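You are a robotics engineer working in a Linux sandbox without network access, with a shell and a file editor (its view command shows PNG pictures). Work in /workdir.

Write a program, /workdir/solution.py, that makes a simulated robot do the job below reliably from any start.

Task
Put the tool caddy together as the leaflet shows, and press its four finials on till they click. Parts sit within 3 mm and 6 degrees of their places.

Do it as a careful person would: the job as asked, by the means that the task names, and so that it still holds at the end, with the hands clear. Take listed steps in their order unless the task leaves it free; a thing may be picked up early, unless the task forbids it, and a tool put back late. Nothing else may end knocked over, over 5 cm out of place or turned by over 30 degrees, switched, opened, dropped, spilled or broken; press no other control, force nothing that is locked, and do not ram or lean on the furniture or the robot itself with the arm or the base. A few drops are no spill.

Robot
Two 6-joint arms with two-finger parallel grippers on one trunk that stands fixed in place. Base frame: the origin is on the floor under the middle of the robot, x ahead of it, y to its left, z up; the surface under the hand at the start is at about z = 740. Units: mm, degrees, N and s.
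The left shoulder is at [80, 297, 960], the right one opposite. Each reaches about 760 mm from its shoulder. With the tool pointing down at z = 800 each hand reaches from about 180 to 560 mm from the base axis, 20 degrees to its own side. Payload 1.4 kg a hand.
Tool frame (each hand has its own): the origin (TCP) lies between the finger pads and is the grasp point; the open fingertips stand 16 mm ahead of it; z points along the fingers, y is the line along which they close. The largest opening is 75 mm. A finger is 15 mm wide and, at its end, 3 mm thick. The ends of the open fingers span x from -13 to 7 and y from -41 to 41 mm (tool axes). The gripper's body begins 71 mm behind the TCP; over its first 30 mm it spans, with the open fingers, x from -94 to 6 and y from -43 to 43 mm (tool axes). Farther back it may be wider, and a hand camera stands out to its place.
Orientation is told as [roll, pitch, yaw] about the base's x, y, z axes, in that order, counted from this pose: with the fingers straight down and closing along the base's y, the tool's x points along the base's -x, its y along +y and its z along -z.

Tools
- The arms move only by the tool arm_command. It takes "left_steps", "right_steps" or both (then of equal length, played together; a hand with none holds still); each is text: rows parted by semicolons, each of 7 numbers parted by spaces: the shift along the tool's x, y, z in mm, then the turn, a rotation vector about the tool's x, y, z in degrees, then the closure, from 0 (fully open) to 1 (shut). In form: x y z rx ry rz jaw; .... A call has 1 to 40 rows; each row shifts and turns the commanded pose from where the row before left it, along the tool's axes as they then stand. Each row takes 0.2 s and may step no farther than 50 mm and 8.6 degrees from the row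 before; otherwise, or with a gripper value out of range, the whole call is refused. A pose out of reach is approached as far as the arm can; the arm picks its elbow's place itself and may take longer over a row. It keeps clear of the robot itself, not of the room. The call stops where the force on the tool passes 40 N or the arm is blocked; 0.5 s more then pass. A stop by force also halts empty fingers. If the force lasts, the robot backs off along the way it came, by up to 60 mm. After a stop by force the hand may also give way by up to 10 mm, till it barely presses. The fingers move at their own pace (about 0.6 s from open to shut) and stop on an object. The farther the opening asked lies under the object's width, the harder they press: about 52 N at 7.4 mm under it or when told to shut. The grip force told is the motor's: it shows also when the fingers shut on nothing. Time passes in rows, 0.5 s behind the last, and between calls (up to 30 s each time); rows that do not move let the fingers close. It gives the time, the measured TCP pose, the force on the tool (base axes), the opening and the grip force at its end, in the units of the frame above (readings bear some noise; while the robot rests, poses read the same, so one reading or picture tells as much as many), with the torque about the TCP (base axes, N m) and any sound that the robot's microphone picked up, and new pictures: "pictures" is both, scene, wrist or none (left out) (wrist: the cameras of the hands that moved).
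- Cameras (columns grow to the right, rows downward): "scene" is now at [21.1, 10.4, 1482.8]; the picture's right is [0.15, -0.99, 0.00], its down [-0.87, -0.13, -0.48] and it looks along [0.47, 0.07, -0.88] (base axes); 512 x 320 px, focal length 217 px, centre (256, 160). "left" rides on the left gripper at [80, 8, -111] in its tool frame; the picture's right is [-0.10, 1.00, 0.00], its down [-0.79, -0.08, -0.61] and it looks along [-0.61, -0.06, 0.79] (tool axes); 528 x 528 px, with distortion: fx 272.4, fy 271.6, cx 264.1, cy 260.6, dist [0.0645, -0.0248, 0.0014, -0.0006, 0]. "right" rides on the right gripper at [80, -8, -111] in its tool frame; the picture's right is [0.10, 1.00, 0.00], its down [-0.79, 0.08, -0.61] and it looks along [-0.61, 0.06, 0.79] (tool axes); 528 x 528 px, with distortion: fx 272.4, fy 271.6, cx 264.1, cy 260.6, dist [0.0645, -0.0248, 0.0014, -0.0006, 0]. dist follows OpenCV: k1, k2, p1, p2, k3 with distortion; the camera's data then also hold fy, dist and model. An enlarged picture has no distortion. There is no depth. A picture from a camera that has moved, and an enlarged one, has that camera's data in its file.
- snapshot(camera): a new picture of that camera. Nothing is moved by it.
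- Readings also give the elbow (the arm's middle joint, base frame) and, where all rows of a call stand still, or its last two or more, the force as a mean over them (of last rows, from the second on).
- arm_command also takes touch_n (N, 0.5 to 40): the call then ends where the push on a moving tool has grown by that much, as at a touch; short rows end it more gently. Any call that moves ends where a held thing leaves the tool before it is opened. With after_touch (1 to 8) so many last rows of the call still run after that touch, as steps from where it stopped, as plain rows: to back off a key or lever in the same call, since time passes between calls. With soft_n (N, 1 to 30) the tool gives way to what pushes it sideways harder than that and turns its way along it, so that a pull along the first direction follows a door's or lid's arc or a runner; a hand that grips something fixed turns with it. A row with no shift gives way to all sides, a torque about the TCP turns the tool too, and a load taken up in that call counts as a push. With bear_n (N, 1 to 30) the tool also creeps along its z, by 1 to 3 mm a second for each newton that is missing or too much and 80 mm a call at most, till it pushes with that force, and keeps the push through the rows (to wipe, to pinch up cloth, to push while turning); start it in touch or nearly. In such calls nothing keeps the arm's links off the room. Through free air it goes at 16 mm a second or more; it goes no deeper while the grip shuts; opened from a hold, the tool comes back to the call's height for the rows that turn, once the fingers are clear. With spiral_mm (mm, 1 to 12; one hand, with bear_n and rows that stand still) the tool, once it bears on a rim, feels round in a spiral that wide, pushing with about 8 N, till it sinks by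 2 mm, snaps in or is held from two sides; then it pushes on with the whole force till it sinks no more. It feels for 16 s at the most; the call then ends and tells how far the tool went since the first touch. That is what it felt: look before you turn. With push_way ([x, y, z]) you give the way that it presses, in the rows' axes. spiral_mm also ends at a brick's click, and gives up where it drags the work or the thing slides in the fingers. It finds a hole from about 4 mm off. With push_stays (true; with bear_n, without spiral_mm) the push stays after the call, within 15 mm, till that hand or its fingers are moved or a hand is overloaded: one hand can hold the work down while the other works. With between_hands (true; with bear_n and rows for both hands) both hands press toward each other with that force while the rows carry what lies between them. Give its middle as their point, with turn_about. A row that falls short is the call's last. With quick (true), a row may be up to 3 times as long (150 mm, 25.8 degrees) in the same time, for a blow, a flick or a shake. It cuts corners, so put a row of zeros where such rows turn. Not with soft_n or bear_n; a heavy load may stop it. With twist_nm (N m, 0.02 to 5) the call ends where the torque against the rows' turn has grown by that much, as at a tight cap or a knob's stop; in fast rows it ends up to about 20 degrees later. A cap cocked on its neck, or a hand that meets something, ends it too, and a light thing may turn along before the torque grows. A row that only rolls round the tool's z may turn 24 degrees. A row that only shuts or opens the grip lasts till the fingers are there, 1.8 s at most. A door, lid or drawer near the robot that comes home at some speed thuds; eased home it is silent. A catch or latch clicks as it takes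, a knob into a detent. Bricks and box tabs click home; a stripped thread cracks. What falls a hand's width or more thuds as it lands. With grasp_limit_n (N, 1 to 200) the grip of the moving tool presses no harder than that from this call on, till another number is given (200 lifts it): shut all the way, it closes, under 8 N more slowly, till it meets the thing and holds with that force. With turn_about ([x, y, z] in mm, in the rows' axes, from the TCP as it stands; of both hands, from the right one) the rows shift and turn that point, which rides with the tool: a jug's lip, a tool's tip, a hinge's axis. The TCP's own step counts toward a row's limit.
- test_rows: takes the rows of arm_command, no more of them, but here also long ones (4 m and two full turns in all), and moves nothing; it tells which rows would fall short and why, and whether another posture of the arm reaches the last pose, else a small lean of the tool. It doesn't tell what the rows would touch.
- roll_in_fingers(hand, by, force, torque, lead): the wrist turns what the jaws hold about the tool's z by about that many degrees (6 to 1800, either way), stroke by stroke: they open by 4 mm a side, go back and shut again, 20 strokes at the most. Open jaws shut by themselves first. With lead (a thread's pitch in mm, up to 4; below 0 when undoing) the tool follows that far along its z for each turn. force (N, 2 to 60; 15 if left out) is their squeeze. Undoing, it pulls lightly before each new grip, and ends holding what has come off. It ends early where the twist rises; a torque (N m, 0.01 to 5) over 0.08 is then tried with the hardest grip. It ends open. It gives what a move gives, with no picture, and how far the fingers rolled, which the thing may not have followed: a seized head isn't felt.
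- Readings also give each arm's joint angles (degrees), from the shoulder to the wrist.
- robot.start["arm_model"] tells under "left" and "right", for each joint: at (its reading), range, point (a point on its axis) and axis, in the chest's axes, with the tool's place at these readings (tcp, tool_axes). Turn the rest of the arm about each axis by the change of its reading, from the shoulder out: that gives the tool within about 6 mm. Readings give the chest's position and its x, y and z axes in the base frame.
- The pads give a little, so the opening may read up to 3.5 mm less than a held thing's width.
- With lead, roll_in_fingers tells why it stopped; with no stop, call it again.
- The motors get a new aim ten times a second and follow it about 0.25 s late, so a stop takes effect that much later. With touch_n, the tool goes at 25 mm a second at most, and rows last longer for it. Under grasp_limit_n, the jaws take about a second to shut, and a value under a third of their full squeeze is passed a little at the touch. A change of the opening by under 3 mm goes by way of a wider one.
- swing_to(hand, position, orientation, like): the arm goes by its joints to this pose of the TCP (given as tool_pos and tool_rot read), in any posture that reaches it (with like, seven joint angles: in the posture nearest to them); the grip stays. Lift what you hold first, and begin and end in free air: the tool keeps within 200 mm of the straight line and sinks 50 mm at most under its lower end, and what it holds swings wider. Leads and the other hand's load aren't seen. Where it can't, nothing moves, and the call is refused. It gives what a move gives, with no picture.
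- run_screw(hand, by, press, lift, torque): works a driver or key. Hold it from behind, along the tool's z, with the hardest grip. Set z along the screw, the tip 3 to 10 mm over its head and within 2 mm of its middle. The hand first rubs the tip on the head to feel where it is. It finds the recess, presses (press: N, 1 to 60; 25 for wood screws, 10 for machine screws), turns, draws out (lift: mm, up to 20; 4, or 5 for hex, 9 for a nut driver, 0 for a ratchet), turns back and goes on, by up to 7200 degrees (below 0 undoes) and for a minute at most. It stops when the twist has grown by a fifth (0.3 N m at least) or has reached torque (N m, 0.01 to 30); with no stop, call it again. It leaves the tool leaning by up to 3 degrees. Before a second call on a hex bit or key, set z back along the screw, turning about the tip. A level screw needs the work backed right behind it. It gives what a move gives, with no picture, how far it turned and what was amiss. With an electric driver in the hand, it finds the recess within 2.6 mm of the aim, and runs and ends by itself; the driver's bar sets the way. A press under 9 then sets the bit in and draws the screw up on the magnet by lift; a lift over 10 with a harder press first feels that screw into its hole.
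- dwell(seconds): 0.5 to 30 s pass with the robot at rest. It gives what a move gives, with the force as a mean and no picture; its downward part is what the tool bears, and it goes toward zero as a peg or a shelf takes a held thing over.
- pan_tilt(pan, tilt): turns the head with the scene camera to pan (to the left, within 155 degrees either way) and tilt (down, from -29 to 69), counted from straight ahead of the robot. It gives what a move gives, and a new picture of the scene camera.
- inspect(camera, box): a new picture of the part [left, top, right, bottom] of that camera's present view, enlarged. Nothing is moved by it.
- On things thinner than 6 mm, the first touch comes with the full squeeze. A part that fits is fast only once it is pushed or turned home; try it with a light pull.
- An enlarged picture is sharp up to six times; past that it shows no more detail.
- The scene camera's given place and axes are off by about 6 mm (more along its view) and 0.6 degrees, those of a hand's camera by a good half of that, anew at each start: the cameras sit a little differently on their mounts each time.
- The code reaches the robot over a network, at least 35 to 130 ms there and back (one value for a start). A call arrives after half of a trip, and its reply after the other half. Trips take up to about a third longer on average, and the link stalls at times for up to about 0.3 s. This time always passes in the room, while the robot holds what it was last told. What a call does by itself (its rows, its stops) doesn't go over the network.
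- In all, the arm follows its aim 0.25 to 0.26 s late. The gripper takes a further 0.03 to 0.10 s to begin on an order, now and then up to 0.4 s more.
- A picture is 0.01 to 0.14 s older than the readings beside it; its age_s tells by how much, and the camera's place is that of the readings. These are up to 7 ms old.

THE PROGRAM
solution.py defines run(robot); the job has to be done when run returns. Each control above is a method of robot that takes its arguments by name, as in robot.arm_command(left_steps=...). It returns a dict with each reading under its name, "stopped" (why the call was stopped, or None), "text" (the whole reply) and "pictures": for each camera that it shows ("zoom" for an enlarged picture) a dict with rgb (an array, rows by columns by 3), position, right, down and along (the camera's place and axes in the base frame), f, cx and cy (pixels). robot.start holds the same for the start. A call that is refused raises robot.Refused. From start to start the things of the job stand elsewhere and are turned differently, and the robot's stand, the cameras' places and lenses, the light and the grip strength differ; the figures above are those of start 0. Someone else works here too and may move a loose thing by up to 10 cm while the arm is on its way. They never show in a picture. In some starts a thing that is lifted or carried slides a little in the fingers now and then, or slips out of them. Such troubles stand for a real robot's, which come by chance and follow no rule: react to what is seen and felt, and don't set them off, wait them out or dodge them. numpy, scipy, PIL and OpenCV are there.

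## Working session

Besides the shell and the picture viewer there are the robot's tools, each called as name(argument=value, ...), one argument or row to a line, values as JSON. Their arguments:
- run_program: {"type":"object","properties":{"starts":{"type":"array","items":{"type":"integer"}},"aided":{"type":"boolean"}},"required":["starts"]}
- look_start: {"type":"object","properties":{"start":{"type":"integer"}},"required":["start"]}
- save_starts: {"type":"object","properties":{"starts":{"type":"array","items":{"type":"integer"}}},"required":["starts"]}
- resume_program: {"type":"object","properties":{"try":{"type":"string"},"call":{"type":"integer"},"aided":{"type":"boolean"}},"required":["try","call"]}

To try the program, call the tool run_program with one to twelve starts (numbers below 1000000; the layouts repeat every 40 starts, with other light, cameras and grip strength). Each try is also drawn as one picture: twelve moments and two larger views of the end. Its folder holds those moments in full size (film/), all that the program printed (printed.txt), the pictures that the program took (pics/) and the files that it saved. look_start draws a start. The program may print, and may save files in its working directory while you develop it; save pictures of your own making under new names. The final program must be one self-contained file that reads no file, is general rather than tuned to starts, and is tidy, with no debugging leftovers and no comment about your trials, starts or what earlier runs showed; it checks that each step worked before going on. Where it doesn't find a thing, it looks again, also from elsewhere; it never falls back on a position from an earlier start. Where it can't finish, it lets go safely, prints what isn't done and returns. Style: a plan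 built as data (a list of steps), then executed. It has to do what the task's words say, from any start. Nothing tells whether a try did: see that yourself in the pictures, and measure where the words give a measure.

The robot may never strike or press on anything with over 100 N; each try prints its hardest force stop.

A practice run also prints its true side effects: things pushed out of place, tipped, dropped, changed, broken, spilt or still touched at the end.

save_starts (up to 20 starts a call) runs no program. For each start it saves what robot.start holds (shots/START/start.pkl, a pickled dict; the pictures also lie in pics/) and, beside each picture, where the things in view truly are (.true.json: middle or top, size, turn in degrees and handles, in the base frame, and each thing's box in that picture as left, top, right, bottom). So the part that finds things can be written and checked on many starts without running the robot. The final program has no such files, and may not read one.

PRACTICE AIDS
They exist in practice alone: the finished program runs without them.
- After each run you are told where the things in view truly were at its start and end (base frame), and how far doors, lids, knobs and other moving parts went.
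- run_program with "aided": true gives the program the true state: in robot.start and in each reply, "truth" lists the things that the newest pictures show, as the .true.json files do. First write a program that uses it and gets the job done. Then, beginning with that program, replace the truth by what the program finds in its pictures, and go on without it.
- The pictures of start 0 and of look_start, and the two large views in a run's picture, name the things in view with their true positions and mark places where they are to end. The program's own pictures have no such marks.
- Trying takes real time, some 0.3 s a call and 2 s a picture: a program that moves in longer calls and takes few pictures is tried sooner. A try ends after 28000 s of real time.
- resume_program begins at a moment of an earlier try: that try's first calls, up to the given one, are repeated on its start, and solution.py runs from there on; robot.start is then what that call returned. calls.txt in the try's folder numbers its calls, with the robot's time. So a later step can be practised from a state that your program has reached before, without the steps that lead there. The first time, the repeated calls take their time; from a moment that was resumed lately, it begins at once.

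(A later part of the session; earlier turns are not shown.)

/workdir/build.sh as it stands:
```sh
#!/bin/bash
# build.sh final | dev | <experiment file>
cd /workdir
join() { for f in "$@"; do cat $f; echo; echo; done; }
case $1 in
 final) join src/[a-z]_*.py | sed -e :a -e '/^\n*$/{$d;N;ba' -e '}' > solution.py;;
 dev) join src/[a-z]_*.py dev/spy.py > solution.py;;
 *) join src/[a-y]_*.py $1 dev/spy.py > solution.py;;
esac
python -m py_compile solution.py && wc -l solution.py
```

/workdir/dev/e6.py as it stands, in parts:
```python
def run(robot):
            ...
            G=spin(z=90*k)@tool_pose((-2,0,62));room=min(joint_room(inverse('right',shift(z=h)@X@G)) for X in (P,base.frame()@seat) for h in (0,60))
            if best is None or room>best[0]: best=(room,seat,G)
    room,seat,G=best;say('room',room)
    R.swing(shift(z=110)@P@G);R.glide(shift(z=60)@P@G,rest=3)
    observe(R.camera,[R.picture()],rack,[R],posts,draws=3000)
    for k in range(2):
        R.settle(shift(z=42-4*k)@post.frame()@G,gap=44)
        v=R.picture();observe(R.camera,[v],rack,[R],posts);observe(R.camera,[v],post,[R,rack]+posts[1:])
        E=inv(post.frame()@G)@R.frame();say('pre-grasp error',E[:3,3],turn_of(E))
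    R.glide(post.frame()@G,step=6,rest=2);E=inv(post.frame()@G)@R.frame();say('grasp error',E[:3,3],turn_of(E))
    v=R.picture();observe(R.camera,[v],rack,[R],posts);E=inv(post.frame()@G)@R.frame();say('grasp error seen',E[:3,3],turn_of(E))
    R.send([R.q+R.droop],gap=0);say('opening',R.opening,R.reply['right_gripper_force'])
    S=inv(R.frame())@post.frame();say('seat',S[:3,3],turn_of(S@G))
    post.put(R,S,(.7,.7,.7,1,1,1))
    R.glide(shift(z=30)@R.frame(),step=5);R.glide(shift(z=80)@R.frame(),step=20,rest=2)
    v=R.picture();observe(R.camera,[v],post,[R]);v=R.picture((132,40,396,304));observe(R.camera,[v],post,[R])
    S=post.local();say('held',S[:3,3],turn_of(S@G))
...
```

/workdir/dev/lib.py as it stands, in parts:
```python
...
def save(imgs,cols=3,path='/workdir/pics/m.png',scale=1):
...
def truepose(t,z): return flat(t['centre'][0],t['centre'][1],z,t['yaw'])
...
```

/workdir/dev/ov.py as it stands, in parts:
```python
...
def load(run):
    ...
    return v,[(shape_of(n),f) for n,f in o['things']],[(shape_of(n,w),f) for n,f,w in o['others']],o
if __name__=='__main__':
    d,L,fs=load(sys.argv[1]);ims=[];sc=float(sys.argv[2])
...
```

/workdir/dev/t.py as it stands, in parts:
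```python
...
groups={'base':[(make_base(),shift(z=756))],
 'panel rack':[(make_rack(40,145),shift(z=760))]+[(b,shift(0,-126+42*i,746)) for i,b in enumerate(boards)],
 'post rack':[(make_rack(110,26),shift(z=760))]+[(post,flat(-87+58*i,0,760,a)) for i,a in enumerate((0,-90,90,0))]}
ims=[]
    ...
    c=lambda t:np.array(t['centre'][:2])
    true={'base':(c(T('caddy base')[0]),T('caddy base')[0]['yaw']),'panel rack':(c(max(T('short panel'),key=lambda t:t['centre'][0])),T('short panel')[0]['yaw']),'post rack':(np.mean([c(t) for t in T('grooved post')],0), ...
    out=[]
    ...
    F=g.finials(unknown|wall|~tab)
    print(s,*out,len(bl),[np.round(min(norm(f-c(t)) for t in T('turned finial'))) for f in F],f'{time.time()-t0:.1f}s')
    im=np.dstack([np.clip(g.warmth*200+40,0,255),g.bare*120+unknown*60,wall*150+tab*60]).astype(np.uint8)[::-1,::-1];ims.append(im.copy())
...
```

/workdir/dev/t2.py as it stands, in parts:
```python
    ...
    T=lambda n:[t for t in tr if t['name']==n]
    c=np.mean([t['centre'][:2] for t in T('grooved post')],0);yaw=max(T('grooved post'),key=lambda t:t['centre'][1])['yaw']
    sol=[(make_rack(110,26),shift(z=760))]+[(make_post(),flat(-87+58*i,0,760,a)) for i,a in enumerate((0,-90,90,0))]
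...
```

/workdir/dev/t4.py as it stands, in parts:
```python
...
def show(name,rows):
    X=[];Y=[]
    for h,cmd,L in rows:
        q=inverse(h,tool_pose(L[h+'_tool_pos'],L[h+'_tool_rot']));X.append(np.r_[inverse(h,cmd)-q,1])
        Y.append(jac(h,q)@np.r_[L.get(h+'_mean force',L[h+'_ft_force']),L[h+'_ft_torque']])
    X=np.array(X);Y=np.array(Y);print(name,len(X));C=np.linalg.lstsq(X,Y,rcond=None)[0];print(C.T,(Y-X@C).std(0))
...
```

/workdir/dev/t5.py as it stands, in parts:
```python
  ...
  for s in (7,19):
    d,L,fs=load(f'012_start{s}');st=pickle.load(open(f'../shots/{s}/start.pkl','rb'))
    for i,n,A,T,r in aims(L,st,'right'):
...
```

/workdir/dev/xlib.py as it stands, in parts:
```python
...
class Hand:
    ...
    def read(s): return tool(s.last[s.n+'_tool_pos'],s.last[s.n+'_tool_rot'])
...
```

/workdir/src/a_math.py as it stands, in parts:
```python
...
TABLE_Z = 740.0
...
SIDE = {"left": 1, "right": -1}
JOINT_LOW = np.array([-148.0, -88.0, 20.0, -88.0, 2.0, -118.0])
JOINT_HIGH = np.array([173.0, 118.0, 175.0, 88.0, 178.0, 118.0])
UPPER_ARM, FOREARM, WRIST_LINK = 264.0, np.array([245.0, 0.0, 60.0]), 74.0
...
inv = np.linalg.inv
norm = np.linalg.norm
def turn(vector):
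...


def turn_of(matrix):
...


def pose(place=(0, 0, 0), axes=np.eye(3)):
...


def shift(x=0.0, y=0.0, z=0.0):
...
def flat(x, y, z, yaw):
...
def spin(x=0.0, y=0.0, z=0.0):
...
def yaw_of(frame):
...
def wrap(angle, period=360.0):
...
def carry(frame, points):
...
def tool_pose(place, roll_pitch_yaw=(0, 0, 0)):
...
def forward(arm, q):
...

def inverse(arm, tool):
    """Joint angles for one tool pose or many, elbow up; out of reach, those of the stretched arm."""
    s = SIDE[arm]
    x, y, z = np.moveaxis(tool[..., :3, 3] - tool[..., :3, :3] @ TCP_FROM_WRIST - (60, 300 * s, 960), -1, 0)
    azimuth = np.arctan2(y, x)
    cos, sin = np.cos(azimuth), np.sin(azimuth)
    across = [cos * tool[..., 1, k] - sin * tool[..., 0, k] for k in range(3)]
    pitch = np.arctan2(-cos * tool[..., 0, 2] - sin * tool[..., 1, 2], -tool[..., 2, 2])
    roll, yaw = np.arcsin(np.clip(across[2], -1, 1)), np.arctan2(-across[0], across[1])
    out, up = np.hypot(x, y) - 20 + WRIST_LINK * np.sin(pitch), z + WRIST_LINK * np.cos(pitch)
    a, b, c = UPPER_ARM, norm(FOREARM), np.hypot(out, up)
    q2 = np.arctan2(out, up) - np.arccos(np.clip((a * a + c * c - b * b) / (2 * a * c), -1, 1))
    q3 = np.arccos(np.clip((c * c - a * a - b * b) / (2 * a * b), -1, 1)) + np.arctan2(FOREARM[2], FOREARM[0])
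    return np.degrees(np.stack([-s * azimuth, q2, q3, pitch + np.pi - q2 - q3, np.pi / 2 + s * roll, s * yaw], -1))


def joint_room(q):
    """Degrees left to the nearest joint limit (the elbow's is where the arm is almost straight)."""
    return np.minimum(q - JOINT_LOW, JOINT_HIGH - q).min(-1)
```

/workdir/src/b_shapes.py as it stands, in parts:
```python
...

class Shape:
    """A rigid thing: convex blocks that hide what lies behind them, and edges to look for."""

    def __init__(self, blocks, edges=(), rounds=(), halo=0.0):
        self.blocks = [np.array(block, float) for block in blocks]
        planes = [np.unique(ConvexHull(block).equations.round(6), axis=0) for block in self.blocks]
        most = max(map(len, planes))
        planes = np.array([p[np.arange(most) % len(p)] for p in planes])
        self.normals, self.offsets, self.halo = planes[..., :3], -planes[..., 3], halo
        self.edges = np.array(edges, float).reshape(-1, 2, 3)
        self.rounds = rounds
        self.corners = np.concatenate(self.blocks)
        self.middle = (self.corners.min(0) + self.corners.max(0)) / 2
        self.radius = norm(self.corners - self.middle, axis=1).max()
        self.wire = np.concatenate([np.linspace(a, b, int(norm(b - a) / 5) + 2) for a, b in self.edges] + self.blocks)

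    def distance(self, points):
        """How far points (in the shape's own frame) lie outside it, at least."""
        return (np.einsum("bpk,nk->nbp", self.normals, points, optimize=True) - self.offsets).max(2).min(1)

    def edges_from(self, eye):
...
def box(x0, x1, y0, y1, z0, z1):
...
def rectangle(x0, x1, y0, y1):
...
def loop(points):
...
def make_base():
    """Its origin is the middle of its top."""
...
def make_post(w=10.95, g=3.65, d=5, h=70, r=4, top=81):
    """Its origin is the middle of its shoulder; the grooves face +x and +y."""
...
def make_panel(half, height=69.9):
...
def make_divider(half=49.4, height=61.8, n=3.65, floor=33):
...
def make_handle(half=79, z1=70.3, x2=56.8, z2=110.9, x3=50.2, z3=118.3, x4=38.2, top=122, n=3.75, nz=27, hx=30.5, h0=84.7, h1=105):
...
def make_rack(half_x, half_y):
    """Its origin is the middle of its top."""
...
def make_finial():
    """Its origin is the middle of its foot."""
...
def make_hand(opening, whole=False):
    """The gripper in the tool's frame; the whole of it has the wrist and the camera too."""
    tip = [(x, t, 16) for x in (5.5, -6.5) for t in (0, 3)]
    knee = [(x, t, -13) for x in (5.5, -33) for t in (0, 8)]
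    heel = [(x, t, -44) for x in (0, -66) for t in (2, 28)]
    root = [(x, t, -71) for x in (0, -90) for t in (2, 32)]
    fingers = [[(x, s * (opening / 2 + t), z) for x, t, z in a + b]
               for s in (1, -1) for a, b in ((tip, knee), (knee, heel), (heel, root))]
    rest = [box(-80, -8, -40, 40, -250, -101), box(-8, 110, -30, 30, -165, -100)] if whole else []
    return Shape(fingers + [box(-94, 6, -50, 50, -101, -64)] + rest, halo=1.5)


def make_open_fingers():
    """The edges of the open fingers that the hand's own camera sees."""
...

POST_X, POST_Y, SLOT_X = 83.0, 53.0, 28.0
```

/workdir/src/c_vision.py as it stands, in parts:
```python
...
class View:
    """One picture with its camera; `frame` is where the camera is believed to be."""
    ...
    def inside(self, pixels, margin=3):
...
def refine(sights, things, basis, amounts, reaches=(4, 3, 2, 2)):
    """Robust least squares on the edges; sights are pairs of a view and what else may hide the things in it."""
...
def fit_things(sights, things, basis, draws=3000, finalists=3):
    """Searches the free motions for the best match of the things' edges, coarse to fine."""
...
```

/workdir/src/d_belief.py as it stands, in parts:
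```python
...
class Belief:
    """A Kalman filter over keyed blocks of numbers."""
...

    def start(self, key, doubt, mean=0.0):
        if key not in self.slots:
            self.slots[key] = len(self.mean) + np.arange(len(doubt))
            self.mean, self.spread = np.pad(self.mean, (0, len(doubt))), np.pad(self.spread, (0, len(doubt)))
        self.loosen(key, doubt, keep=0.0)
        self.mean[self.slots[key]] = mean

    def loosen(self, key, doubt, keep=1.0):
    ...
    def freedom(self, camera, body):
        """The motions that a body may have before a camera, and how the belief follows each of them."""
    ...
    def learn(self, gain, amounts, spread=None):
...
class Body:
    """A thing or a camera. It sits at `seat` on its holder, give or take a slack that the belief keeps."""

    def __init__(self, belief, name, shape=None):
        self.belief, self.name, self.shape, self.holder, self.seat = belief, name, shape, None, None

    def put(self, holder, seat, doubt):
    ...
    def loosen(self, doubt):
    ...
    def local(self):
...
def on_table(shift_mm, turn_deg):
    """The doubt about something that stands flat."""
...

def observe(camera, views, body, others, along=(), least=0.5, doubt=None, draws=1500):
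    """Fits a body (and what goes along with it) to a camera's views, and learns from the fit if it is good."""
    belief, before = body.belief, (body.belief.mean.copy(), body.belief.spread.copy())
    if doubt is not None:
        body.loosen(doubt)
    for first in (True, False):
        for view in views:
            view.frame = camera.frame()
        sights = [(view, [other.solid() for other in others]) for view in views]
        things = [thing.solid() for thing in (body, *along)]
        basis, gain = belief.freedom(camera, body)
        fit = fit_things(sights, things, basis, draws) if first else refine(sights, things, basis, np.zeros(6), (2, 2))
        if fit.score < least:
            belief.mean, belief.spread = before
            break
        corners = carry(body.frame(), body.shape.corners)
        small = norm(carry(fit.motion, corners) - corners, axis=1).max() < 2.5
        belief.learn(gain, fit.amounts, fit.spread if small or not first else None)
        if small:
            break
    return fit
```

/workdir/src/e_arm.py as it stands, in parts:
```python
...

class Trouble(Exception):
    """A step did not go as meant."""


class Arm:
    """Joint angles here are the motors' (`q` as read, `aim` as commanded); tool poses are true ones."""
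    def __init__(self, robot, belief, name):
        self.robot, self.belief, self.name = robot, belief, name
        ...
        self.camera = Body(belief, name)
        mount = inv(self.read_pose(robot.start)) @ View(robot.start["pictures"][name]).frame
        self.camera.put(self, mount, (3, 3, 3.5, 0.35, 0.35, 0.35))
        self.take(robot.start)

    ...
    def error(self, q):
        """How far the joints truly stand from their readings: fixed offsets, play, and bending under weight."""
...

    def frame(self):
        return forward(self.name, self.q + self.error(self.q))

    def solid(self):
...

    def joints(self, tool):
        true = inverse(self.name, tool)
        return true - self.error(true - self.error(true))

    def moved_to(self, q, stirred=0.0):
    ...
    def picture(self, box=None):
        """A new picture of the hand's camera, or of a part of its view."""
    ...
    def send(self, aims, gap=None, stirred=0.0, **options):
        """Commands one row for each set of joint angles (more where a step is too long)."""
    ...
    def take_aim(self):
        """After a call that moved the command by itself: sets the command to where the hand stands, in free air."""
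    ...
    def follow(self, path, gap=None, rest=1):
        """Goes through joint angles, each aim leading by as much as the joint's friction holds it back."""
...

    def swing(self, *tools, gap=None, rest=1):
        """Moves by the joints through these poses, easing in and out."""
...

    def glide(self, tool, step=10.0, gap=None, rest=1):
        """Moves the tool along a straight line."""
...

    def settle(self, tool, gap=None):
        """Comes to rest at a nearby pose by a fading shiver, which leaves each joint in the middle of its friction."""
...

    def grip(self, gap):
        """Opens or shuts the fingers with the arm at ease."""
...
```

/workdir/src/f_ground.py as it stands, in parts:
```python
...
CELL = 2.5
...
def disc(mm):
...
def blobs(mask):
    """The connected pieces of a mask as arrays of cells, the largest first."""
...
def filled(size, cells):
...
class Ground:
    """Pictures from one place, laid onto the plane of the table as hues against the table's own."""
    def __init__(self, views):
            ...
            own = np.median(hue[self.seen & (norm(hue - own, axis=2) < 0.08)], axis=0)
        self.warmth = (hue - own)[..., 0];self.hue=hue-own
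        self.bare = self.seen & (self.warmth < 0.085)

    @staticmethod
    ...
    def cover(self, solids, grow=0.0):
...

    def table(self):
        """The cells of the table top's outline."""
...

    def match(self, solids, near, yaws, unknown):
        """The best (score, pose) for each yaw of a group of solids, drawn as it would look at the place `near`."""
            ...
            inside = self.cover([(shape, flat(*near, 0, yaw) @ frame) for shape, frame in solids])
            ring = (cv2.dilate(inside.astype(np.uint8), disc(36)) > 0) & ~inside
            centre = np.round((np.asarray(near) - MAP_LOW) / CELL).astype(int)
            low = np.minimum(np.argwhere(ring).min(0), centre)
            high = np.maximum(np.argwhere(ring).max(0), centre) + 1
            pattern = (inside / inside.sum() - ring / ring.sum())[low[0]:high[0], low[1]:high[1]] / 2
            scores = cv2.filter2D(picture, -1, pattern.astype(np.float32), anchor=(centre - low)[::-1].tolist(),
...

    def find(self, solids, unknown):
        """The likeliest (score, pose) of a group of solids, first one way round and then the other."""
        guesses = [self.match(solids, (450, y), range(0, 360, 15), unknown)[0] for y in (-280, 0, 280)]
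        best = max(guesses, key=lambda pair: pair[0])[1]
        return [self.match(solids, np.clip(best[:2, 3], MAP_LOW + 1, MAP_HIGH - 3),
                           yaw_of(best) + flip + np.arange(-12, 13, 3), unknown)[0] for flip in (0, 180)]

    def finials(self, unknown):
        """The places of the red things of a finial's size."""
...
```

```bash
cd /workdir && python - <<'E'
s=open('src/f_ground.py').read()
s=s.replace('''        self.warmth = (hue - own)[..., 0];self.hue=hue-own
        self.bare = self.seen & (self.warmth < 0.085)
''','''        self.warmth = (hue - own)[..., 0]
        self.bare = self.seen & (self.warmth < 0.11) & ((hue - own).sum(2) < 0.095)
''')
i=s.index('    def table(self):');j=s.index('    def match(')
s=s[:i]+'''    def wide(self, mask):
        """The cells of the large pieces of a mask."""
        pieces = blobs(cv2.morphologyEx(mask.astype(np.uint8), cv2.MORPH_OPEN, disc(30)))
        return [cells for cells in pieces if len(cells) * CELL ** 2 > 6000]

'''+s[j:]
s=s.replace("range(0, 360, 15)","range(0, 360, 20)").replace("np.arange(-12, 13, 3)","np.arange(-12, 13, 4)")
s=s.replace('''            ring = (cv2.dilate(inside.astype(np.uint8), disc(36)) > 0) & ~inside
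''','''            ring = (cv2.distanceTransform((~inside).astype(np.uint8), cv2.DIST_L2, 3) < 18 / CELL) & ~inside
''')
s=s.replace('''            low = np.minimum(np.argwhere(ring).min(0), centre)
            high = np.maximum(np.argwhere(ring).max(0), centre) + 1
''','''            span = np.vstack([np.argwhere(ring), centre])
            low, high = span.min(0), span.max(0) + 1
''')
open('src/f_ground.py','w').write(s)

s=open('src/a_math.py').read()
s=s.replace('''def inverse(arm, tool):
    """Joint angles for one tool pose or many, elbow up; out of reach, those of the stretched arm."""''','''def inverse(arm, tool, longest=2000.0):
    """Joint angles for one tool pose or many, elbow up; a pose is drawn in till the arm is at most `longest`."""''')
s=s.replace('''    a, b, c = UPPER_ARM,''','''    out = np.minimum(out, np.sqrt(np.maximum(longest ** 2 - up ** 2, 0)))
    a, b, c = UPPER_ARM,''')
i=s.index('def joint_room')
s=s[:i]+'''def joint_room(q):
    """Degrees left to the nearest joint limit; 2 mm that the arm can still stretch count as one."""
    length = (UPPER_ARM + norm(FOREARM)) * np.cos(np.radians(q[..., 2] - 13.8) / 2)
    return np.minimum(np.minimum(q - JOINT_LOW, JOINT_HIGH - q).min(-1), (514 - length) / 2)
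'''
open('src/a_math.py','w').write(s)

s=open('src/b_shapes.py').read()
s=s.replace('''        planes = [np.unique(ConvexHull(block).equations.round(6), axis=0) for block in self.blocks]
''','''        hulls = [ConvexHull(block) for block in self.blocks]
        planes = [np.unique(hull.equations.round(6), axis=0) for hull in hulls]
''')
s=s.replace('''        self.wire = np.concatenate([np.linspace(a, b, int(norm(b - a) / 5) + 2) for a, b in self.edges] + self.blocks)
''','''        wire = np.concatenate([np.linspace(a, b, int(norm(b - a) / (6 + self.radius / 25)) + 2)
                               for hull in hulls for face in hull.simplices for a, b in loop(hull.points[face])])
        self.wire = wire[np.unique((wire / 4).round(), axis=0, return_index=True)[1]]
''')
s=s.replace('''        return (np.einsum("bpk,nk->nbp", self.normals, points, optimize=True) - self.offsets).max(2).min(1)
''','''        heights = (self.normals.reshape(-1, 3) @ points.T).reshape(self.offsets.shape + (-1,))
        return (heights - self.offsets[..., None]).max(1).min(0)
''')
s=s.replace("box(-8, 110, -30, 30, -165, -100)] if whole","box(-8, 100, -26, 26, -150, -93)] if whole")
s=s.replace('''

POST_X, POST_Y, SLOT_X = 83.0, 53.0, 28.0
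''','')
s=s.replace('''
class Shape:''','''
POST_X, POST_Y, SLOT_X = 83.0, 53.0, 28.0


class Shape:''',1)
s+='''

def clearance(mine, solids, enough=30.0):
    """The least distance between some solids, each a (shape, pose), and others; `enough` if it is more."""
    least = enough
    for (a, at_a), (b, at_b) in itertools.product(mine, solids):
        if norm(carry(at_a, a.middle) - carry(at_b, b.middle)) < a.radius + b.radius + least:
            between = inv(at_b) @ at_a
            for shape, points in ((b, carry(between, a.wire)), (a, carry(inv(between), b.wire))):
                points = points[norm(points - shape.middle, axis=1) < shape.radius + least]
                least = min(least, shape.distance(points).min(initial=least)) if len(points) else least
    return least
'''
s=s.replace("least = min(least, shape.distance(points).min(initial=least)) if len(points) else least","least = min(least, shape.distance(points).min()) if len(points) else least")
open('src/b_shapes.py','w').write(s)

s=open('src/d_belief.py').read()
i=s.index('def observe(')
s=s[:i]+'''def observe(camera, views, body, others, along=(), least=0.5, doubt=None, draws=1500):
    """Fits a body (and what goes along with it) to a camera's views, and learns from the fit if it is good."""
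    belief, before = body.belief, body.belief.save()
    if doubt is not None:
        body.loosen(doubt)
    for first in (True, False):
        for view in views:
            view.frame = camera.frame()
        sights = [(view, [other.solid() for other in others]) for view in views]
        things = [thing.solid() for thing in (body, *along)]
        basis, gain = belief.freedom(camera, body)
        fit = fit_things(sights, things, basis, draws) if first else refine(sights, things, basis, np.zeros(6), (2, 2))
        if fit.score < least:
            belief.restore(before)
            break
        corners = carry(body.frame(), body.shape.corners)
        small = norm(carry(fit.motion, corners) - corners, axis=1).max() < 2.5
        belief.learn(gain, fit.amounts, fit.spread if small or not first else None)
        if small:
            break
    return fit
'''
s=s.replace('''    def start(self, key, doubt, mean=0.0):''','''    def save(self):
        return self.mean.copy(), self.spread.copy()

    def restore(self, saved):
        self.mean, self.spread = (array.copy() for array in saved)

    def start(self, key, doubt, mean=0.0):''')
s=s.replace('''    def __init__(self, belief, name, shape=None):
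        self.belief, self.name, self.shape, self.holder, self.seat = belief, name, shape, None, None
''','''    def __init__(self, belief, name, shape=None, kind=None):
        self.belief, self.name, self.shape, self.kind = belief, name, shape, kind
        self.holder = self.seat = None
''')
open('src/d_belief.py','w').write(s)

s=open('src/e_arm.py').read()
i=s.index('    def swing(');j=s.index('    def glide(')
s=s[:i]+'''    def route(self, *stops):
        """Joint angles, row by row, from where the arm stands through these, easing in and out."""
        stops, sizes = [self.q, *stops], [0.0]
        for a, b in zip(stops, stops[1:]):
            step = inv(forward(self.name, a)) @ forward(self.name, b)
            sizes.append(sizes[-1] + max(norm(step[:3, 3]) / 28, norm(turn_of(step)) / 5.2, np.abs(b - a).max() / 5, 1))
        marks = sizes[-1] * (1 - np.cos(np.linspace(0, np.pi, int(sizes[-1]) + 4))) / 2
        return np.array([np.interp(marks, sizes, joint) for joint in np.transpose(stops)]).T

'''+s[j:]
s=s.replace('''    def joints(self, tool):
        true = inverse(self.name, tool)
        return true - self.error(true - self.error(true))
''','''    def joints(self, tool, longest=2000.0):
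        true = inverse(self.name, tool, longest)
        return true - self.error(true - self.error(true))

    def near(self, tool):
        """The joint angles of an easy posture at or near a pose."""
        return np.clip(self.joints(tool, 500.0), JOINT_LOW + 3, JOINT_HIGH - 3)

    def room(self, tools):
        """How easily poses are reached, in degrees: within the joints' limits, and clear of the trunk."""
        q = inverse(self.name, tools) - self.belief[self.name, "offset"] * (1, 1, 0, 1, 1, 1)
        points = tools[..., :3, :3] @ HAND_CORNERS.T + tools[..., :3, 3:]
        return np.minimum(joint_room(q), trunk_room(*np.moveaxis(points, -2, 0)).min(-1) / 2)
''')
s=s.replace('''

class Trouble(''','''HAND_CORNERS = np.array(box(-94, 6, -50, 50, -101, -64) + box(96, 96, -24, 24, -127, -95) + [(0, 0, 16)])


def trunk_room(x, y, z):
    """How far points are from the plate in front of the robot and from the arms' feet."""
    return np.minimum(np.maximum(x - 174, z - 892), np.hypot(x - 60, np.abs(y) - 300) - 70)


class Trouble(''')
s=s.replace('''    def frame(self):
        return forward(self.name, self.q + self.error(self.q))
''','''    def frame(self, q=None):
        q = self.q if q is None else q
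        return forward(self.name, q + self.error(q))
''')
s=s.replace('''    def grip(self, gap):''','''    def arrive(self, tool):
        """After a glide: adds to each joint's aim what the joint still lacks."""
        self.send([self.aim + np.clip(self.joints(tool) - self.q, -1, 1)] * 2)

    def grip(self, gap):''')
open('src/e_arm.py','w').write(s)
E
cat > src/g_kinds.py <<'E'
# ----------------------------------------------------------------------------
# The kit: how each kind of part is gripped, and where the leaflet puts it
# ----------------------------------------------------------------------------

BASE_TOP, RACK_TOP, RACK_PITCH = TABLE_Z + 16, TABLE_Z + 20, 42.0


@dataclasses.dataclass(eq=False)
class Grip:
    """Ways to take hold of something: (tool pose in its frame, cost) pairs, each at any of the turns."""
    ways: list
    turns: tuple
    width: float
    gap: float

    def tools(self, frame):
        """The tool poses, by way and by turn."""
        return frame[..., None, None, :, :] @ np.array([[spin(z=a) @ way for a in self.turns] for way, _ in self.ways])


@dataclasses.dataclass(eq=False)
class Kind:
    """Seats are frames on the base. Heights are over a seat: `entry` is where the part begins to go in."""
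    name: str
    shape: Shape
    grip: Grip
    seats: list
    entry: float
    hover: float
    lift: float
    feet: list
    guide: str = ""


def leaning(x, z, lean):
    """A tool pose with the fingers closing along y, and pointing away from the hand's camera by `lean`."""
    return tool_pose((x, 0, z), (0, -lean, 0))


def by_tips(z, lean):
    """The same, with the lowest corner of the fingertips at height z."""
    return leaning(4 * np.sin(np.radians(lean)), z + 6 * abs(np.sin(np.radians(lean))), lean) @ shift(z=-16)


def board_grip(spots):
    leans = {12: 0.0, 0: 0.5, 24: 1.0, -12: 3.0}
    return Grip([(leaning(x, z, lean), cost + more) for (x, z), cost in spots.items() for lean, more in leans.items()],
                (0, 180), 6, 20)


def rib_grip(pitch, depth):
    """The fingertips reach into two neighbouring slots and pinch the wood between them."""
    return Grip([(spin(z=90) @ by_tips(-depth, lean), cost) for lean, cost in ((0, 0), (12, 1), (24, 3), (-12, 2))],
                (0, 180), pitch - 7.5, pitch - 3.8)


def ends(half):
    return [(-half, 0, 0), (half, 0, 0)]


CORNERS = [flat(POST_X * x, POST_Y * y, 0, yaw) for x, y, yaw in ((-1, -1, 0), (1, -1, 90), (1, 1, 180), (-1, 1, 270))]
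POST = Kind("post", make_post(),
            Grip([(spin(z=yaw) @ leaning(-1, 60, lean), cost) for yaw in (0, 90, 180, 270)
                  for lean, cost in ((15, 0), (0, 0.5), (30, 1), (42, 2.5), (-15, 3))], (0,), 22, 44),
            CORNERS, entry=14, hover=23, lift=45, feet=[(0, 0, -14)])
DIVIDER = Kind("divider", make_divider(), board_grip({(14, 44): 0}),
               [flat(x, 0, -6, 90) for x in (-SLOT_X, SLOT_X)], entry=6, hover=15, lift=60, feet=ends(49))
LONG_PANEL = Kind("long panel", make_panel(77.4), board_grip({(-10, 52): 0, (-10, 64): 1.5, (0, 52): 0.5, (0, 64): 2}),
                  [shift(y=y) for y in (-POST_Y, POST_Y)], entry=70, hover=88, lift=85, feet=ends(77), guide="post")
SHORT_PANEL = Kind("short panel", make_panel(47.4), board_grip({(0, 52): 0, (-10, 52): 0.5, (0, 62): 1.5}),
                   [flat(x, 0, 0, 90) for x in (-POST_X, POST_X)], entry=70, hover=88, lift=85, feet=ends(47), guide="post")
HANDLE = Kind("handle board", make_handle(), board_grip({(-8, 70): 0, (0, 116): 2}),
              [shift()], entry=56, hover=79, lift=40, feet=ends(79), guide="divider")
FINIAL = Kind("finial", make_finial(),
              Grip([(by_tips(2, lean), cost) for lean, cost in ((10, 0), (0, 0.3), (20, 0.7), (30, 2), (40, 4), (-15, 3), (-30, 5))],
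                   tuple(range(0, 360, 15)), 26, 46),
              [corner @ shift(z=70) for corner in CORNERS], entry=11, hover=20, lift=35, feet=[(0, 0, 0)], guide="post")

IN_POST_RACK = [(POST, flat(58 * k - 87, 0, 0, yaw)) for k, yaw in enumerate((0, -90, 90, 0))]
IN_PANEL_RACK = [(kind, shift(0, RACK_PITCH * (k - 3), -14))
                 for k, kind in enumerate([DIVIDER] * 2 + [SHORT_PANEL] * 2 + [LONG_PANEL] * 2 + [HANDLE])]
E
sed -i '1i import dataclasses' src/a_math.py
cat > src/h_bench.py <<'E'
# ----------------------------------------------------------------------------
# The bench: where everything is, and looking at it
# ----------------------------------------------------------------------------

TRUNK = (Shape([box(-100, 166, -470, 470, 790, 884)]), np.eye(4))
PARKED = {name: tool_pose((230, 390 * side, 1000), (0, 0, 35 * side)) for name, side in SIDE.items()}


class Bench:
    def __init__(self, robot):
        self.robot, self.belief = robot, Belief()
        self.arms = [Arm(robot, self.belief, name) for name in SIDE]
        self.head = Body(self.belief, "head")
        self.base = Body(self.belief, "base", make_base())
        self.panel_rack = Body(self.belief, "panel rack", make_rack(40, 145))
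        self.post_rack = Body(self.belief, "post rack", make_rack(110, 26))
        self.stands = {self.base: BASE_TOP, self.panel_rack: RACK_TOP, self.post_rack: RACK_TOP}
        self.parts, self.table, self.walls = [], None, []
        for rack, contents, doubt in ((self.post_rack, IN_POST_RACK, (0.3, 0.3, 0.05, 0.2, 0.2, 1.0)),
                                      (self.panel_rack, IN_PANEL_RACK, (1.0, 0.3, 0.05, 0.4, 0.1, 0.3))):
            for kind, seat in contents:
                self.add(kind).put(rack, seat, doubt)
        for arm in self.arms:
            fingers = Body(self.belief, "fingers", make_open_fingers())
            fingers.put(arm, np.eye(4), [0.05] * 6)
            observe(arm.camera, [View(robot.start["pictures"][arm.name])], fingers, [], least=0.4)

    def add(self, kind):
        self.parts.append(Body(self.belief, kind.name, kind.shape, kind))
        return self.parts[-1]

    def on(self, holder):
        return [part for part in self.parts if part.holder is holder]

    def bodies(self, *but):
        return [body for body in (*self.stands, *self.parts) if body not in but and self.known(body)]

    def known(self, body):
        return body.seat is not None and (body.holder not in self.stands or body.holder.seat is not None)

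    def solids(self, *but):
        return [body.solid() for body in self.bodies(*but)] + self.walls

    def fitted(self, kind, seat):
        """The part that stands in a seat of the base, if any."""
        return next((part for part in self.on(self.base)
                     if part.kind is kind and norm(part.seat[:3, 3] - seat[:3, 3]) < 5), None)

    def free_seats(self, kind):
        return [seat for seat in kind.seats if not self.fitted(kind, seat)]

    def waiting(self, kind):
        return [part for part in self.parts if part.kind is kind and part.holder is not self.base]

    def guides(self, kind, seat):
        """The fitted parts into which, or onto which, a part goes."""
        return [part for part in self.on(self.base) if part.name == kind.guide
                and kind.shape.distance(carry(inv(seat) @ part.seat, [(0, 0, 65)]))[0] < 12]

    def target(self, kind, seat):
        """Where a part has to go, with its guides standing as they do."""
        guides = self.guides(kind, seat)
        if guides:
            meant = np.array([carry(inv(seat) @ guide.seat, (0, 0, 70)) for guide in guides])
            off = np.array([carry(inv(seat) @ guide.local(), (0, 0, 70)) for guide in guides]) - meant
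            yaw = np.degrees((off[:, 1] * meant[:, 0]).sum() / ((meant[:, 0] ** 2).sum() + 1))
            seat = seat @ flat(*off.mean(0)[:2], 0, yaw)
        return self.base.frame() @ seat

    def on_top(self, points):
        """How far points lie inside the edge of the table."""
        return -(points[..., :2] @ self.table[:, :2].T + self.table[:, 2]).max(-1)

    # The head's camera

    def head_picture(self, overview, points):
        """An enlarged picture of the head's camera that shows these points."""
        overview.frame = self.head.frame()
        pixels = np.clip(overview.pixels(points), 0, overview.size)
        area = np.clip(np.r_[pixels.min(0) - 8, pixels.max(0) + 8], 0, np.tile(overview.size, 2))
        view = View(self.robot.inspect(camera="scene", box=area.astype(int).tolist())["pictures"]["zoom"])
        view.frame = self.head.frame()
        return view

    def survey(self):
        """With the arms parked: finds the table, the leaflet, the base, the racks and the loose finials."""
        if self.head.seat is None:
            self.overview = View(self.robot.pan_tilt(pan=0, tilt=62)["pictures"]["scene"])
            self.head.put(None, self.overview.frame, (6, 6, 8, 0.6, 0.6, 0.6))
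        ground = Ground([self.head_picture(self.overview, np.array(box(*xs, *ys, TABLE_Z, TABLE_Z)))
                         for xs in ((470, 880), (180, 470)) for ys in ((-600, 0), (0, 600))])
        unknown = ground.cover([TRUNK] + [body.solid() for arm in self.arms for body in (arm, *self.on(arm))], 10)
        top = np.concatenate(ground.wide(ground.bare & ~unknown))
        self.table = ConvexHull(ground.places(top)).equations
        unknown |= ~cv2.dilate(filled(ground.size, top).astype(np.uint8), disc(8)).astype(bool)
        for stand in self.stands:
            self.find_stand(ground, stand, unknown)
            if stand.seat is None:
                raise Trouble(f"the {stand.name} is not to be seen")
            unknown |= ground.cover([body.solid() for body in (stand, *self.on(stand))], 8)
        self.walls = []
        for cells in ground.wide(~ground.bare & ~unknown):
            outline = ground.places(cells[ConvexHull(cells).vertices])
            self.walls.append((Shape([[(x, y, z) for x, y in outline for z in (TABLE_Z, TABLE_Z + 280)]]), np.eye(4)))
            unknown |= filled(ground.size, cells)
        self.note_finials(ground, unknown)

    def find_stand(self, ground, stand, unknown):
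        height, along = self.stands[stand], self.on(stand)
        solids = [(stand.shape, shift(z=height))] + [(part.shape, shift(z=height) @ part.local()) for part in along]
        guesses = [shift(z=height) @ frame for score, frame in ground.find(solids, unknown) if score > 0.55]
        old, saved = stand.seat, self.belief.save() if stand.seat is not None else None
        if old is not None:
            guesses = [frame for frame in guesses if abs(wrap(yaw_of(frame) - yaw_of(stand.frame()))) < 90]
        if not guesses:
            return
        view = self.head_picture(self.overview, np.concatenate([carry(guesses[0] @ shift(z=-height) @ frame, shape.corners)
                                                                for shape, frame in solids]))
        tried = []
        for frame in guesses:
            stand.put(None, frame, on_table(6, 3))
            saved_now = self.belief.save()
            score = observe(self.head, [view], stand, self.bodies(stand, *along), along, least=0.3, draws=3000).score
            tried.append((score, frame, self.belief.save()))
            self.belief.restore(saved_now)
        score, stand.seat, learnt = max(tried, key=lambda entry: entry[0])
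        if score < 0.3 and old is not None:
            stand.seat, learnt = old, saved
        self.belief.restore(learnt)

    def note_finials(self, ground, unknown):
        """Takes the red things for the loose finials; one that would be hidden stays where it was last seen."""
        places, loose = ground.finials(unknown), [part for part in self.on(None) if part.kind is FINIAL]
        for finial in loose:
            cell = np.clip(ground.cells(carry(finial.frame(), [(0, 0, 15)]))[0], 0, np.subtract(ground.size, 1))
            apart = [norm(place - finial.frame()[:2, 3]) for place in places]
            if min(apart, default=99) < 20:
                places.pop(int(np.argmin(apart)))
                finial.loosen(on_table(5, 0))
            elif ground.bare[tuple(cell.astype(int))]:
                self.parts.remove(finial)
        for place in places[:len(FINIAL.seats) - sum(part.kind is FINIAL for part in self.parts)]:
            self.add(FINIAL).put(None, shift(*place, TABLE_Z), on_table(9, 0))

    # The hands' cameras

    def pictures(self, arm, point=None):
        """The hand's view, and an enlarged one around a point."""
        views = [arm.picture()]
        if point is not None:
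            views[0].frame = arm.camera.frame()
            corner = np.clip(views[0].pixels(point) - 100, 0, views[0].size - 200)
            views.append(arm.picture([*corner, *(corner + 200)]))
        return views

    def see(self, arm, views, body, doubts, good, least, along=()):
        """Fits a body, allowing it more and more doubt till the fit is good; tells whether it was found."""
        saved, tried = self.belief.save(), []
        for doubt in doubts:
            self.belief.restore(saved)
            fit = observe(arm.camera, views, body, [arm] + self.bodies(body, *along), along, least, doubt, 2500)
            tried.append((fit.score - 0.02 * len(tried), self.belief.save(), fit.score))
            if fit.score >= good:
                break
        _, learnt, body.score = max(tried, key=lambda entry: entry[0])
        self.belief.restore(learnt)
        return body.score >= least

    def see_stand(self, arm, views, stand):
        before = stand.frame()
        if not self.see(arm, views, stand, [on_table(0.5, 0.3), on_table(6, 3)], 0.6, 0.45, self.on(stand)):
            raise Trouble(f"the {stand.name} is not where it was")

    def see_held(self, arm, views, part):
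        """Finds a part in the fingers, where it may have slid."""
        slid = [self.in_fingers(part, along, across) for along, across in ((0.15, 0.05), (3.5, 0.3))]
        if not self.see(arm, views, part, slid, 0.88 * part.best_score, 0.3):
            raise Trouble(f"the {part.name} is not seen in the fingers")
        part.best_score = max(part.best_score * 0.97, part.score)

    @staticmethod
    def in_fingers(part, along, across):
        """The doubt about a held part, which can shift and turn along the pads far more than across them."""
        axes = np.abs(part.seat[:3, :3].T) ** 2
        return np.sqrt(np.r_[axes @ np.square([along, across, along]), axes @ np.square([across, 1.5 * along, across])])
E
cat > src/i_choice.py <<'E'
# ----------------------------------------------------------------------------
# Choosing arms, grips and ways
# ----------------------------------------------------------------------------

AMPLE, SCANT = 12.0, 1.0


@dataclasses.dataclass
class Job:
    """An arm takes a part by a way of gripping, at one turn, and sets it into a seat at another."""
    score: float
    arm: Arm
    part: Body
    way: np.ndarray
    turn_taken: float
    seat: np.ndarray


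def reach(arm, tools, heights):
    return np.min([arm.room(shift(z=height) @ tools) for height in heights], axis=0)


def rate_ways(arm, grip, frame, heights, solids):
    """For each way of gripping something at a frame: how good it is at its best turn, and that turn."""
    tools, hand = grip.tools(frame), make_hand(round(grip.gap), True)
    rooms = reach(arm, tools, heights)
    rooms = np.minimum(rooms, AMPLE) + 0.02 * rooms - 0.004 * np.abs(inverse(arm.name, tools)[..., 5])
    rated = []
    for way_tools, way_rooms in zip(tools, rooms):
        best = (-99.0, 0)
        for k in np.argsort(-way_rooms):
            if way_rooms[k] > max(best[0], 0):
                clear = clearance([(hand, way_tools[k])], solids, AMPLE) + 3
                best = max(best, (min(way_rooms[k], clear + 0.05 * way_rooms[k]), grip.turns[k]))
        rated.append(best)
    return rated


def best_job(arm, part, grip, taking, setting, seat):
    """Joins the ratings of the ways at both ends."""
    jobs = [Job(min(a, b) + 0.1 * max(a, b) - cost if min(a, b) >= SCANT else -99.0, arm, part, way, turn_a, seat @ spin(z=turn_b))
            for (way, cost), (a, turn_a), (b, turn_b) in zip(grip.ways, taking, setting)]
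    return max(jobs, key=lambda job: job.score)


def choose_job(bench, kind):
    """The first job of the best pairing of the waiting parts with the free seats."""
    parts, seats, grip = bench.waiting(kind), bench.free_seats(kind), kind.grip
    jobs = {}
    for arm in bench.arms:
        taking = [rate_ways(arm, grip, part.frame(), (0, kind.lift), bench.solids(part, part.holder)) for part in parts]
        if max(score for rated in taking for score, _ in rated) < SCANT:
            continue
        for j, seat in enumerate(seats):
            setting = rate_ways(arm, grip, bench.base.frame() @ seat, (0, kind.hover + 8),
                                bench.solids(bench.base, *(bench.guides(kind, seat) if kind is FINIAL else ())))
            for i, part in enumerate(parts):
                job = best_job(arm, part, grip, taking[i], setting, seat)
                jobs[i, j] = max(jobs.get((i, j), job), job, key=lambda job: job.score)
    if not jobs:
        return None
    pairings = [[jobs[i, j] for i, j in enumerate(order)] for order in itertools.permutations(range(len(seats)), len(parts))]
    best = max(pairings, key=lambda pairing: sum(-np.exp(-job.score / 4) for job in pairing))
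    job = max(best, key=lambda job: job.score)
    return job if job.score > -50 else None


def choose_route(bench, arm, goal, gap):
    """Joint angles, row by row, of the lowest route to a posture that keeps the hand and its load clear."""
    held = bench.on(arm)
    mine = [(make_hand(round(max(gap, arm.opening)), True), np.eye(4))] + [(part.shape, part.local()) for part in held]
    solids = bench.solids(*held) + [other.solid() for other in bench.arms if other is not arm]

    def clear(tool):
        placed = [(shape, tool @ frame) for shape, frame in mine]
        points = np.concatenate([carry(frame, shape.corners) for shape, frame in placed])
        return min(clearance(placed, solids), trunk_room(*points.T).min() + 15, points[:, 2].min() - TABLE_Z)

    ends_at = arm.frame(), arm.frame(goal)
    ends_clear = [clear(tool) for tool in ends_at]
    best = (-np.inf, None)
    for height, inward in itertools.product((0, 880, 920, 955, 990, 1025), (0, 60)):
        stops = []
        for tool in ends_at:
            way_in = np.array([60, 300 * SIDE[arm.name]]) - tool[:2, 3]
            if height > tool[2, 3] + 10 or inward:
                stops.append(arm.near(shift(*inward * way_in / norm(way_in), max(height - tool[2, 3], 0)) @ tool))
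        route, margin = arm.route(*stops, goal), np.inf
        for q in route[1:-1]:
            tool = arm.frame(q)
            needed = min(25, *(at_end + 0.15 * norm(tool[:3, 3] - end[:3, 3]) for end, at_end in zip(ends_at, ends_clear)))
            margin = min(margin, clear(tool) - needed)
            if margin <= best[0]:
                break
        if margin > best[0]:
            best = (margin, route)
        if margin > -3:
            break
    return best[1]
E
cat > src/j_hands.py <<'E'
# ----------------------------------------------------------------------------
# Taking, carrying and fitting
# ----------------------------------------------------------------------------

def travel(bench, arm, tool, gap=None):
    """Takes a hand to or near a pose; the other one is parked first."""
    for other in bench.arms:
        if other is not arm and tool is not PARKED[arm.name]:
            park(bench, other)
    gap = arm.gap if gap is None else gap
    arm.follow(choose_route(bench, arm, arm.near(tool), gap), gap, rest=2)


def park(bench, arm):
    if norm(arm.frame()[:3, 3] - PARKED[arm.name][:3, 3]) > 60:
        travel(bench, arm, PARKED[arm.name])


def look_at(bench, arm, body, close=False):
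    """Finds a stand, a part in its stand, or a loose finial with the hand's camera."""
    views = bench.pictures(arm, carry(body.frame(), body.shape.middle) if close else None)
    stand = body.holder or body
    if stand in bench.stands:
        bench.see_stand(arm, views, stand)
    if body is not stand:
        found = bench.see(arm, views, body, [None, (1.5, 1.5, 0.1, 3, 3, 2)], 0.55, 0.35)
    else:
        found = stand in bench.stands or bench.see(arm, views, body, [on_table(0.5, 0), on_table(10, 0)], 0.6, 0.45)
    if not found:
        raise Trouble(f"the {body.name} is not where it was")


def take_hold(bench, arm, body, grip, way, top):
    """Brings the fingers round a thing, whose top is at this height of its frame, and shuts them."""
    def tool(height):
        return shift(z=height) @ body.frame() @ way

    rise = top + 8 - carry(way, (0, 0, 16))[2]
    allowed = min((grip.gap - grip.width) / 4, 2.0)
    travel(bench, arm, tool(rise + 45), grip.gap)
    look_at(bench, arm, body)
    arm.glide(tool(rise + 5), 15)
    for _ in range(5):
        arm.settle(tool(rise))
        look_at(bench, arm, body, close=True)
        off = carry(inv(tool(rise)) @ arm.frame(), (0, 0, 16)) - (0, 0, 16)
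        say('pre-grasp', off, turn_of(inv(tool(rise)) @ arm.frame()))
        if abs(off[1]) < allowed and norm(off) < 4:
            break
    arm.glide(tool(0), 7, rest=2)
    say('down', (inv(tool(0)) @ arm.frame())[:3, 3], arm.aim - arm.q - arm.droop)
    arm.arrive(tool(0))
    say('arrived', (inv(tool(0)) @ arm.frame())[:3, 3], turn_of(inv(tool(0)) @ arm.frame()))
    if arm.frame()[2, 3] - tool(0)[2, 3] > 3:
        raise Trouble(f"the fingers did not get round the {body.name}")
    arm.grip(0)
    say('opening', arm.opening)
    if not -4.5 < arm.opening - grip.width < 2:
        raise Trouble(f"the fingers did not shut on the {body.name}")


def pick(bench, job):
    arm, part, kind = job.arm, job.part, job.part.kind
    take_hold(bench, arm, part, kind.grip, spin(z=job.turn_taken) @ job.way, kind.shape.corners[:, 2].max())
    between = inv(job.way) @ spin(z=-job.turn_taken) @ inv(part.frame()) @ arm.frame()
    between = pose(between[:3, 3] * (1, 0, 1), turn(turn_of(between) * (0, 1, 0)))
    part.came_from = part.holder, part.seat
    part.put(arm, inv(job.way @ between), [0] * 6)
    part.loosen(bench.in_fingers(part, 1.0, 0.35))
    part.best_score = 0.55
    start = arm.frame()
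    arm.glide(shift(z=22) @ start, 5, rest=0)
    arm.glide(shift(z=kind.lift) @ start, 14, rest=2)
    check_held(arm, part)
    bench.see_held(arm, bench.pictures(arm), part)
    say('held', (job.way @ part.local())[:3, 3], turn_of(job.way @ part.local()))


def check_held(arm, part):
    if arm.opening < part.kind.grip.width - 4.5:
        raise Trouble(f"the {part.name} has slipped out")


def insert(bench, arm, part, seat):
    kind = part.kind

    def tool(height, lead=(0, 0, 0)):
        return bench.target(kind, seat) @ flat(lead[0], lead[1], height, lead[2]) @ inv(part.local())

    def standing():
        """How far the part's feet are beside their places (x, y, yaw), the worst of them, and its height."""
        between = inv(bench.target(kind, seat)) @ part.frame()
        off = carry(between, kind.feet) - kind.feet
        return np.r_[off.mean(0)[:2], yaw_of(between)], np.abs(off[:, :2]).max(), off[:, 2].max()

    def look(close=True):
        check_held(arm, part)
        feet = carry(part.frame(), kind.feet)
        views = bench.pictures(arm, feet[norm(feet - arm.camera.frame()[:3, 3], axis=1).argmin()] if close else None)
        bench.see_held(arm, views, part)
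        bench.see_stand(arm, views, bench.base)
        for guide in bench.guides(kind, seat):
            bench.see(arm, views, guide, [(0.1, 0.1, 0, 0.05, 0.05, 0.2)], 0.5, 0.5)
        say('standing', *standing(), turn_of(inv(bench.target(kind, seat)) @ part.frame()))

    travel(bench, arm, tool(kind.hover + 35))
    look(close=False)
    arm.glide(tool(kind.hover + 6), 10)
    lead = np.zeros(3)
    for attempt in range(8):
        for _ in range(4):
            arm.settle(tool(kind.hover, lead))
            look()
            if np.abs((standing()[0] - lead) * (1, 1, kind.feet[0][0] / 57)).max() < 0.55:
                break
        arm.glide(tool(kind.entry - 8, lead), 3, rest=2)
        say('entry', *standing(), arm.aim - arm.q - arm.droop)
        look()
        if standing()[2] < kind.entry - 2.5:
            break
        lead = np.clip(lead - 0.5 * standing()[0], -1.5, 1.5)
        arm.glide(tool(kind.hover + 2), 5)
    else:
        raise Trouble(f"the {part.name} does not go in")
    arm.glide(tool(-6), 5, rest=2)
    say('home', *standing(), arm.reply[arm.name + '_ft_force'], arm.reply['text'].split('\n')[-1][:200])
    look()
    if kind is FINIAL:
        press(bench, arm, part)
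        look()
    return standing()[2]


def press(bench, arm, part):
    for force in (12, 20, 30):
        way = (arm.frame()[:3, :3].T @ (0, 0, -1)).round(3).tolist()
        arm.send([arm.aim] * 15, bear_n=force, push_way=way)
        say('pressed', force, part.frame()[:3, 3], {k: v for k, v in arm.reply.items() if not k.startswith(('left', 'right', 'chest', 'head', 'truth', 'text', 'pictures'))}, arm.reply[arm.name + '_ft_force'], arm.reply['text'].split('\n')[-2:])
        arm.adrift = True
        if 'click' in arm.reply['text']:
            break


def let_go(bench, arm, part, seat):
    kind = part.kind
    arm.grip(kind.grip.gap)
    part.put(bench.base, seat, (0.5, 0.5, 0.3, 0.6, 0.6, 1.2))
    arm.glide(shift(z=kind.shape.corners[:, 2].max() + 22 - carry(inv(part.frame()) @ arm.frame(), (0, 0, 16))[2]) @ arm.frame(), 8, rest=2)
    if arm.adrift:
        say('adrift', arm.aim - arm.q)
        arm.take_aim()
    look_at(bench, arm, part, close=True)
    say('slack', bench.belief[part])


def fit(bench, kind):
    job = choose_job(bench, kind)
    if job is None:
        raise Trouble(f"no {kind.name} can be reached")
    say('JOB', kind.name, job.score, job.arm.name, job.part.frame()[:3, 3], job.way[:3, 3], 'lean', np.degrees(np.arccos(-job.way[2, 2])), job.seat[:3, 3])
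    pick(bench, job)
    insert(bench, job.arm, job.part, job.seat)
    let_go(bench, job.arm, job.part, job.seat)
E
cat > src/z_run.py <<'E'
def run(robot):
    bench = Bench(robot)
    for arm in bench.arms:
        arm.follow(arm.route(arm.near(PARKED[arm.name])))
    bench.survey()
    for body in bench.bodies():
        if body.holder is None: say(body.name, body.frame()[:3, 3], yaw_of(body.frame()))
    for kind in [POST] * 4 + [DIVIDER] * 2 + [LONG_PANEL] * 2 + [SHORT_PANEL] * 2 + [HANDLE] + [FINIAL] * 4:
        fit(bench, kind)
E
cat > dev/fake.py <<'E'
# a bench built from true layouts, for trying the choices without the robot
from lib import *
def say(*a): print(*[np.round(x,1) if isinstance(x,(float,np.ndarray)) else x for x in a])
import builtins;builtins.say=say
class R: pass
def things(s):
    th={}
    for c in ['scene','left','right']:
        for t in json.load(open(f'../shots/{s}/pics/000_{c}.true.json'))['things']: th[(t['name'],tuple(t['centre']))]=t
    return list(th.values())
EDGE={0:190,1:190,2:275,3:330,4:230,5:190,6:190,7:190,8:290,9:190}
def fake(s):
    r=R();r.start=pickle.load(open(f'../shots/{s}/start.pkl','rb'));b=Bench(r);tr=things(s);T=lambda n:[t for t in tr if t['name']==n]
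    t=T('caddy base')[0];b.base.put(None,truepose(t,756),[0]*6)
    t=max(T('short panel'),key=lambda t:t['centre'][0]);b.panel_rack.put(None,truepose(t,760),[0]*6)
    t=max(T('grooved post'),key=lambda t:t['centre'][1]);b.post_rack.put(None,truepose(t,760)@shift(87),[0]*6)
    for t in T('turned finial'): b.add(FINIAL).put(None,shift(*t['centre'][:2],740),[0]*6)
    near=min(min(carry(x.frame(),x.shape.corners)[:,0]) for x in b.bodies())
    b.table=ConvexHull(rectangle(EDGE.get(s,max(190,near-30)),900,-520,620)).equations
    for a in b.arms: a.q=a.aim=a.near(PARKED[a.name])
    return b
if __name__=='__main__':
    for s in map(int,sys.argv[1:]):
        b=fake(s);out=[];t0=time.time()
        for kind in [POST] * 4 + [DIVIDER] * 2 + [LONG_PANEL] * 2 + [SHORT_PANEL] * 2 + [HANDLE] + [FINIAL] * 4:
            if not b.waiting(kind): continue
            j=choose_job(b,kind)
            if j is None: out.append(kind.name[:3]+' --');b.waiting(kind)[0].put(b.base,b.free_seats(kind)[0],[0]*6);continue
            out.append(f"{kind.name[:3]} {j.arm.name[0]}{j.score:.0f}/{np.degrees(np.arccos(-j.way[2,2])):.0f}");j.part.put(b.base,j.seat,[0]*6)
        print(s,' '.join(out),f'{time.time()-t0:.0f}s')
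E
cd dev && python fake.py 0 7 9 10 11 12 18 19
```

```text
0 pos r14/15 pos r13/15 pos r13/30 pos l9/30 div l14/12 div l13/12 lon l12/12 lon l2/12 sho l14/12 sho l12/24 han l13/12 fin l13/10 fin l13/10 fin l12/10 fin l8/30 4s
7 pos r14/15 pos r14/15 pos r13/15 pos r13/30 div l14/12 div l13/12 lon l12/12 lon -- sho l13/12 sho l13/12 han -- fin l13/10 fin r13/10 fin r13/10 fin r12/10 3s
9 pos r14/15 pos r14/15 pos r13/30 pos r9/42 div l14/12 div l13/12 lon l12/12 lon l2/12 sho l13/12 sho l13/12 han -- fin r13/10 fin l12/0 fin l8/30 fin r3/40 5s
10 pos r14/15 pos r11/30 pos l11/42 pos l9/42 div l13/0 div l9/12 lon l12/12 lon l2/12 sho l13/12 sho -- han l14/12 fin r12/20 fin r11/30 fin l9/40 fin l8/10 3s
11 pos r14/15 pos r13/30 pos r12/30 pos r11/30 div l14/12 div l13/12 lon l12/12 lon l1/0 sho l14/12 sho l10/0 han l-0/12 fin l12/10 fin r12/10 fin r12/20 fin r10/30 3s
12 pos r14/15 pos r13/15 pos r13/30 pos r8/42 div l13/12 div -- lon l11/24 lon l1/24 sho l13/12 sho -- han l12/24 fin l12/10 fin r12/10 fin r12/20 fin l9/40 2s
18 pos r14/15 pos r13/30 pos r12/30 pos r10/0 div l14/12 div l13/12 lon l12/0 lon l2/12 sho l13/12 sho l10/12 han l13/12 fin l13/20 fin r12/20 fin -- 3s
19 pos r14/15 pos r12/30 pos r12/30 pos -- div -- div -- lon l12/12 lon l1/0 sho l13/12 sho l10/0 han l13/12 fin r13/10 fin l13/10 fin r13/20 fin r12/10 4s
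```

```bash
cd /workdir && ./build.sh dev
```

```text
1477 solution.py
```

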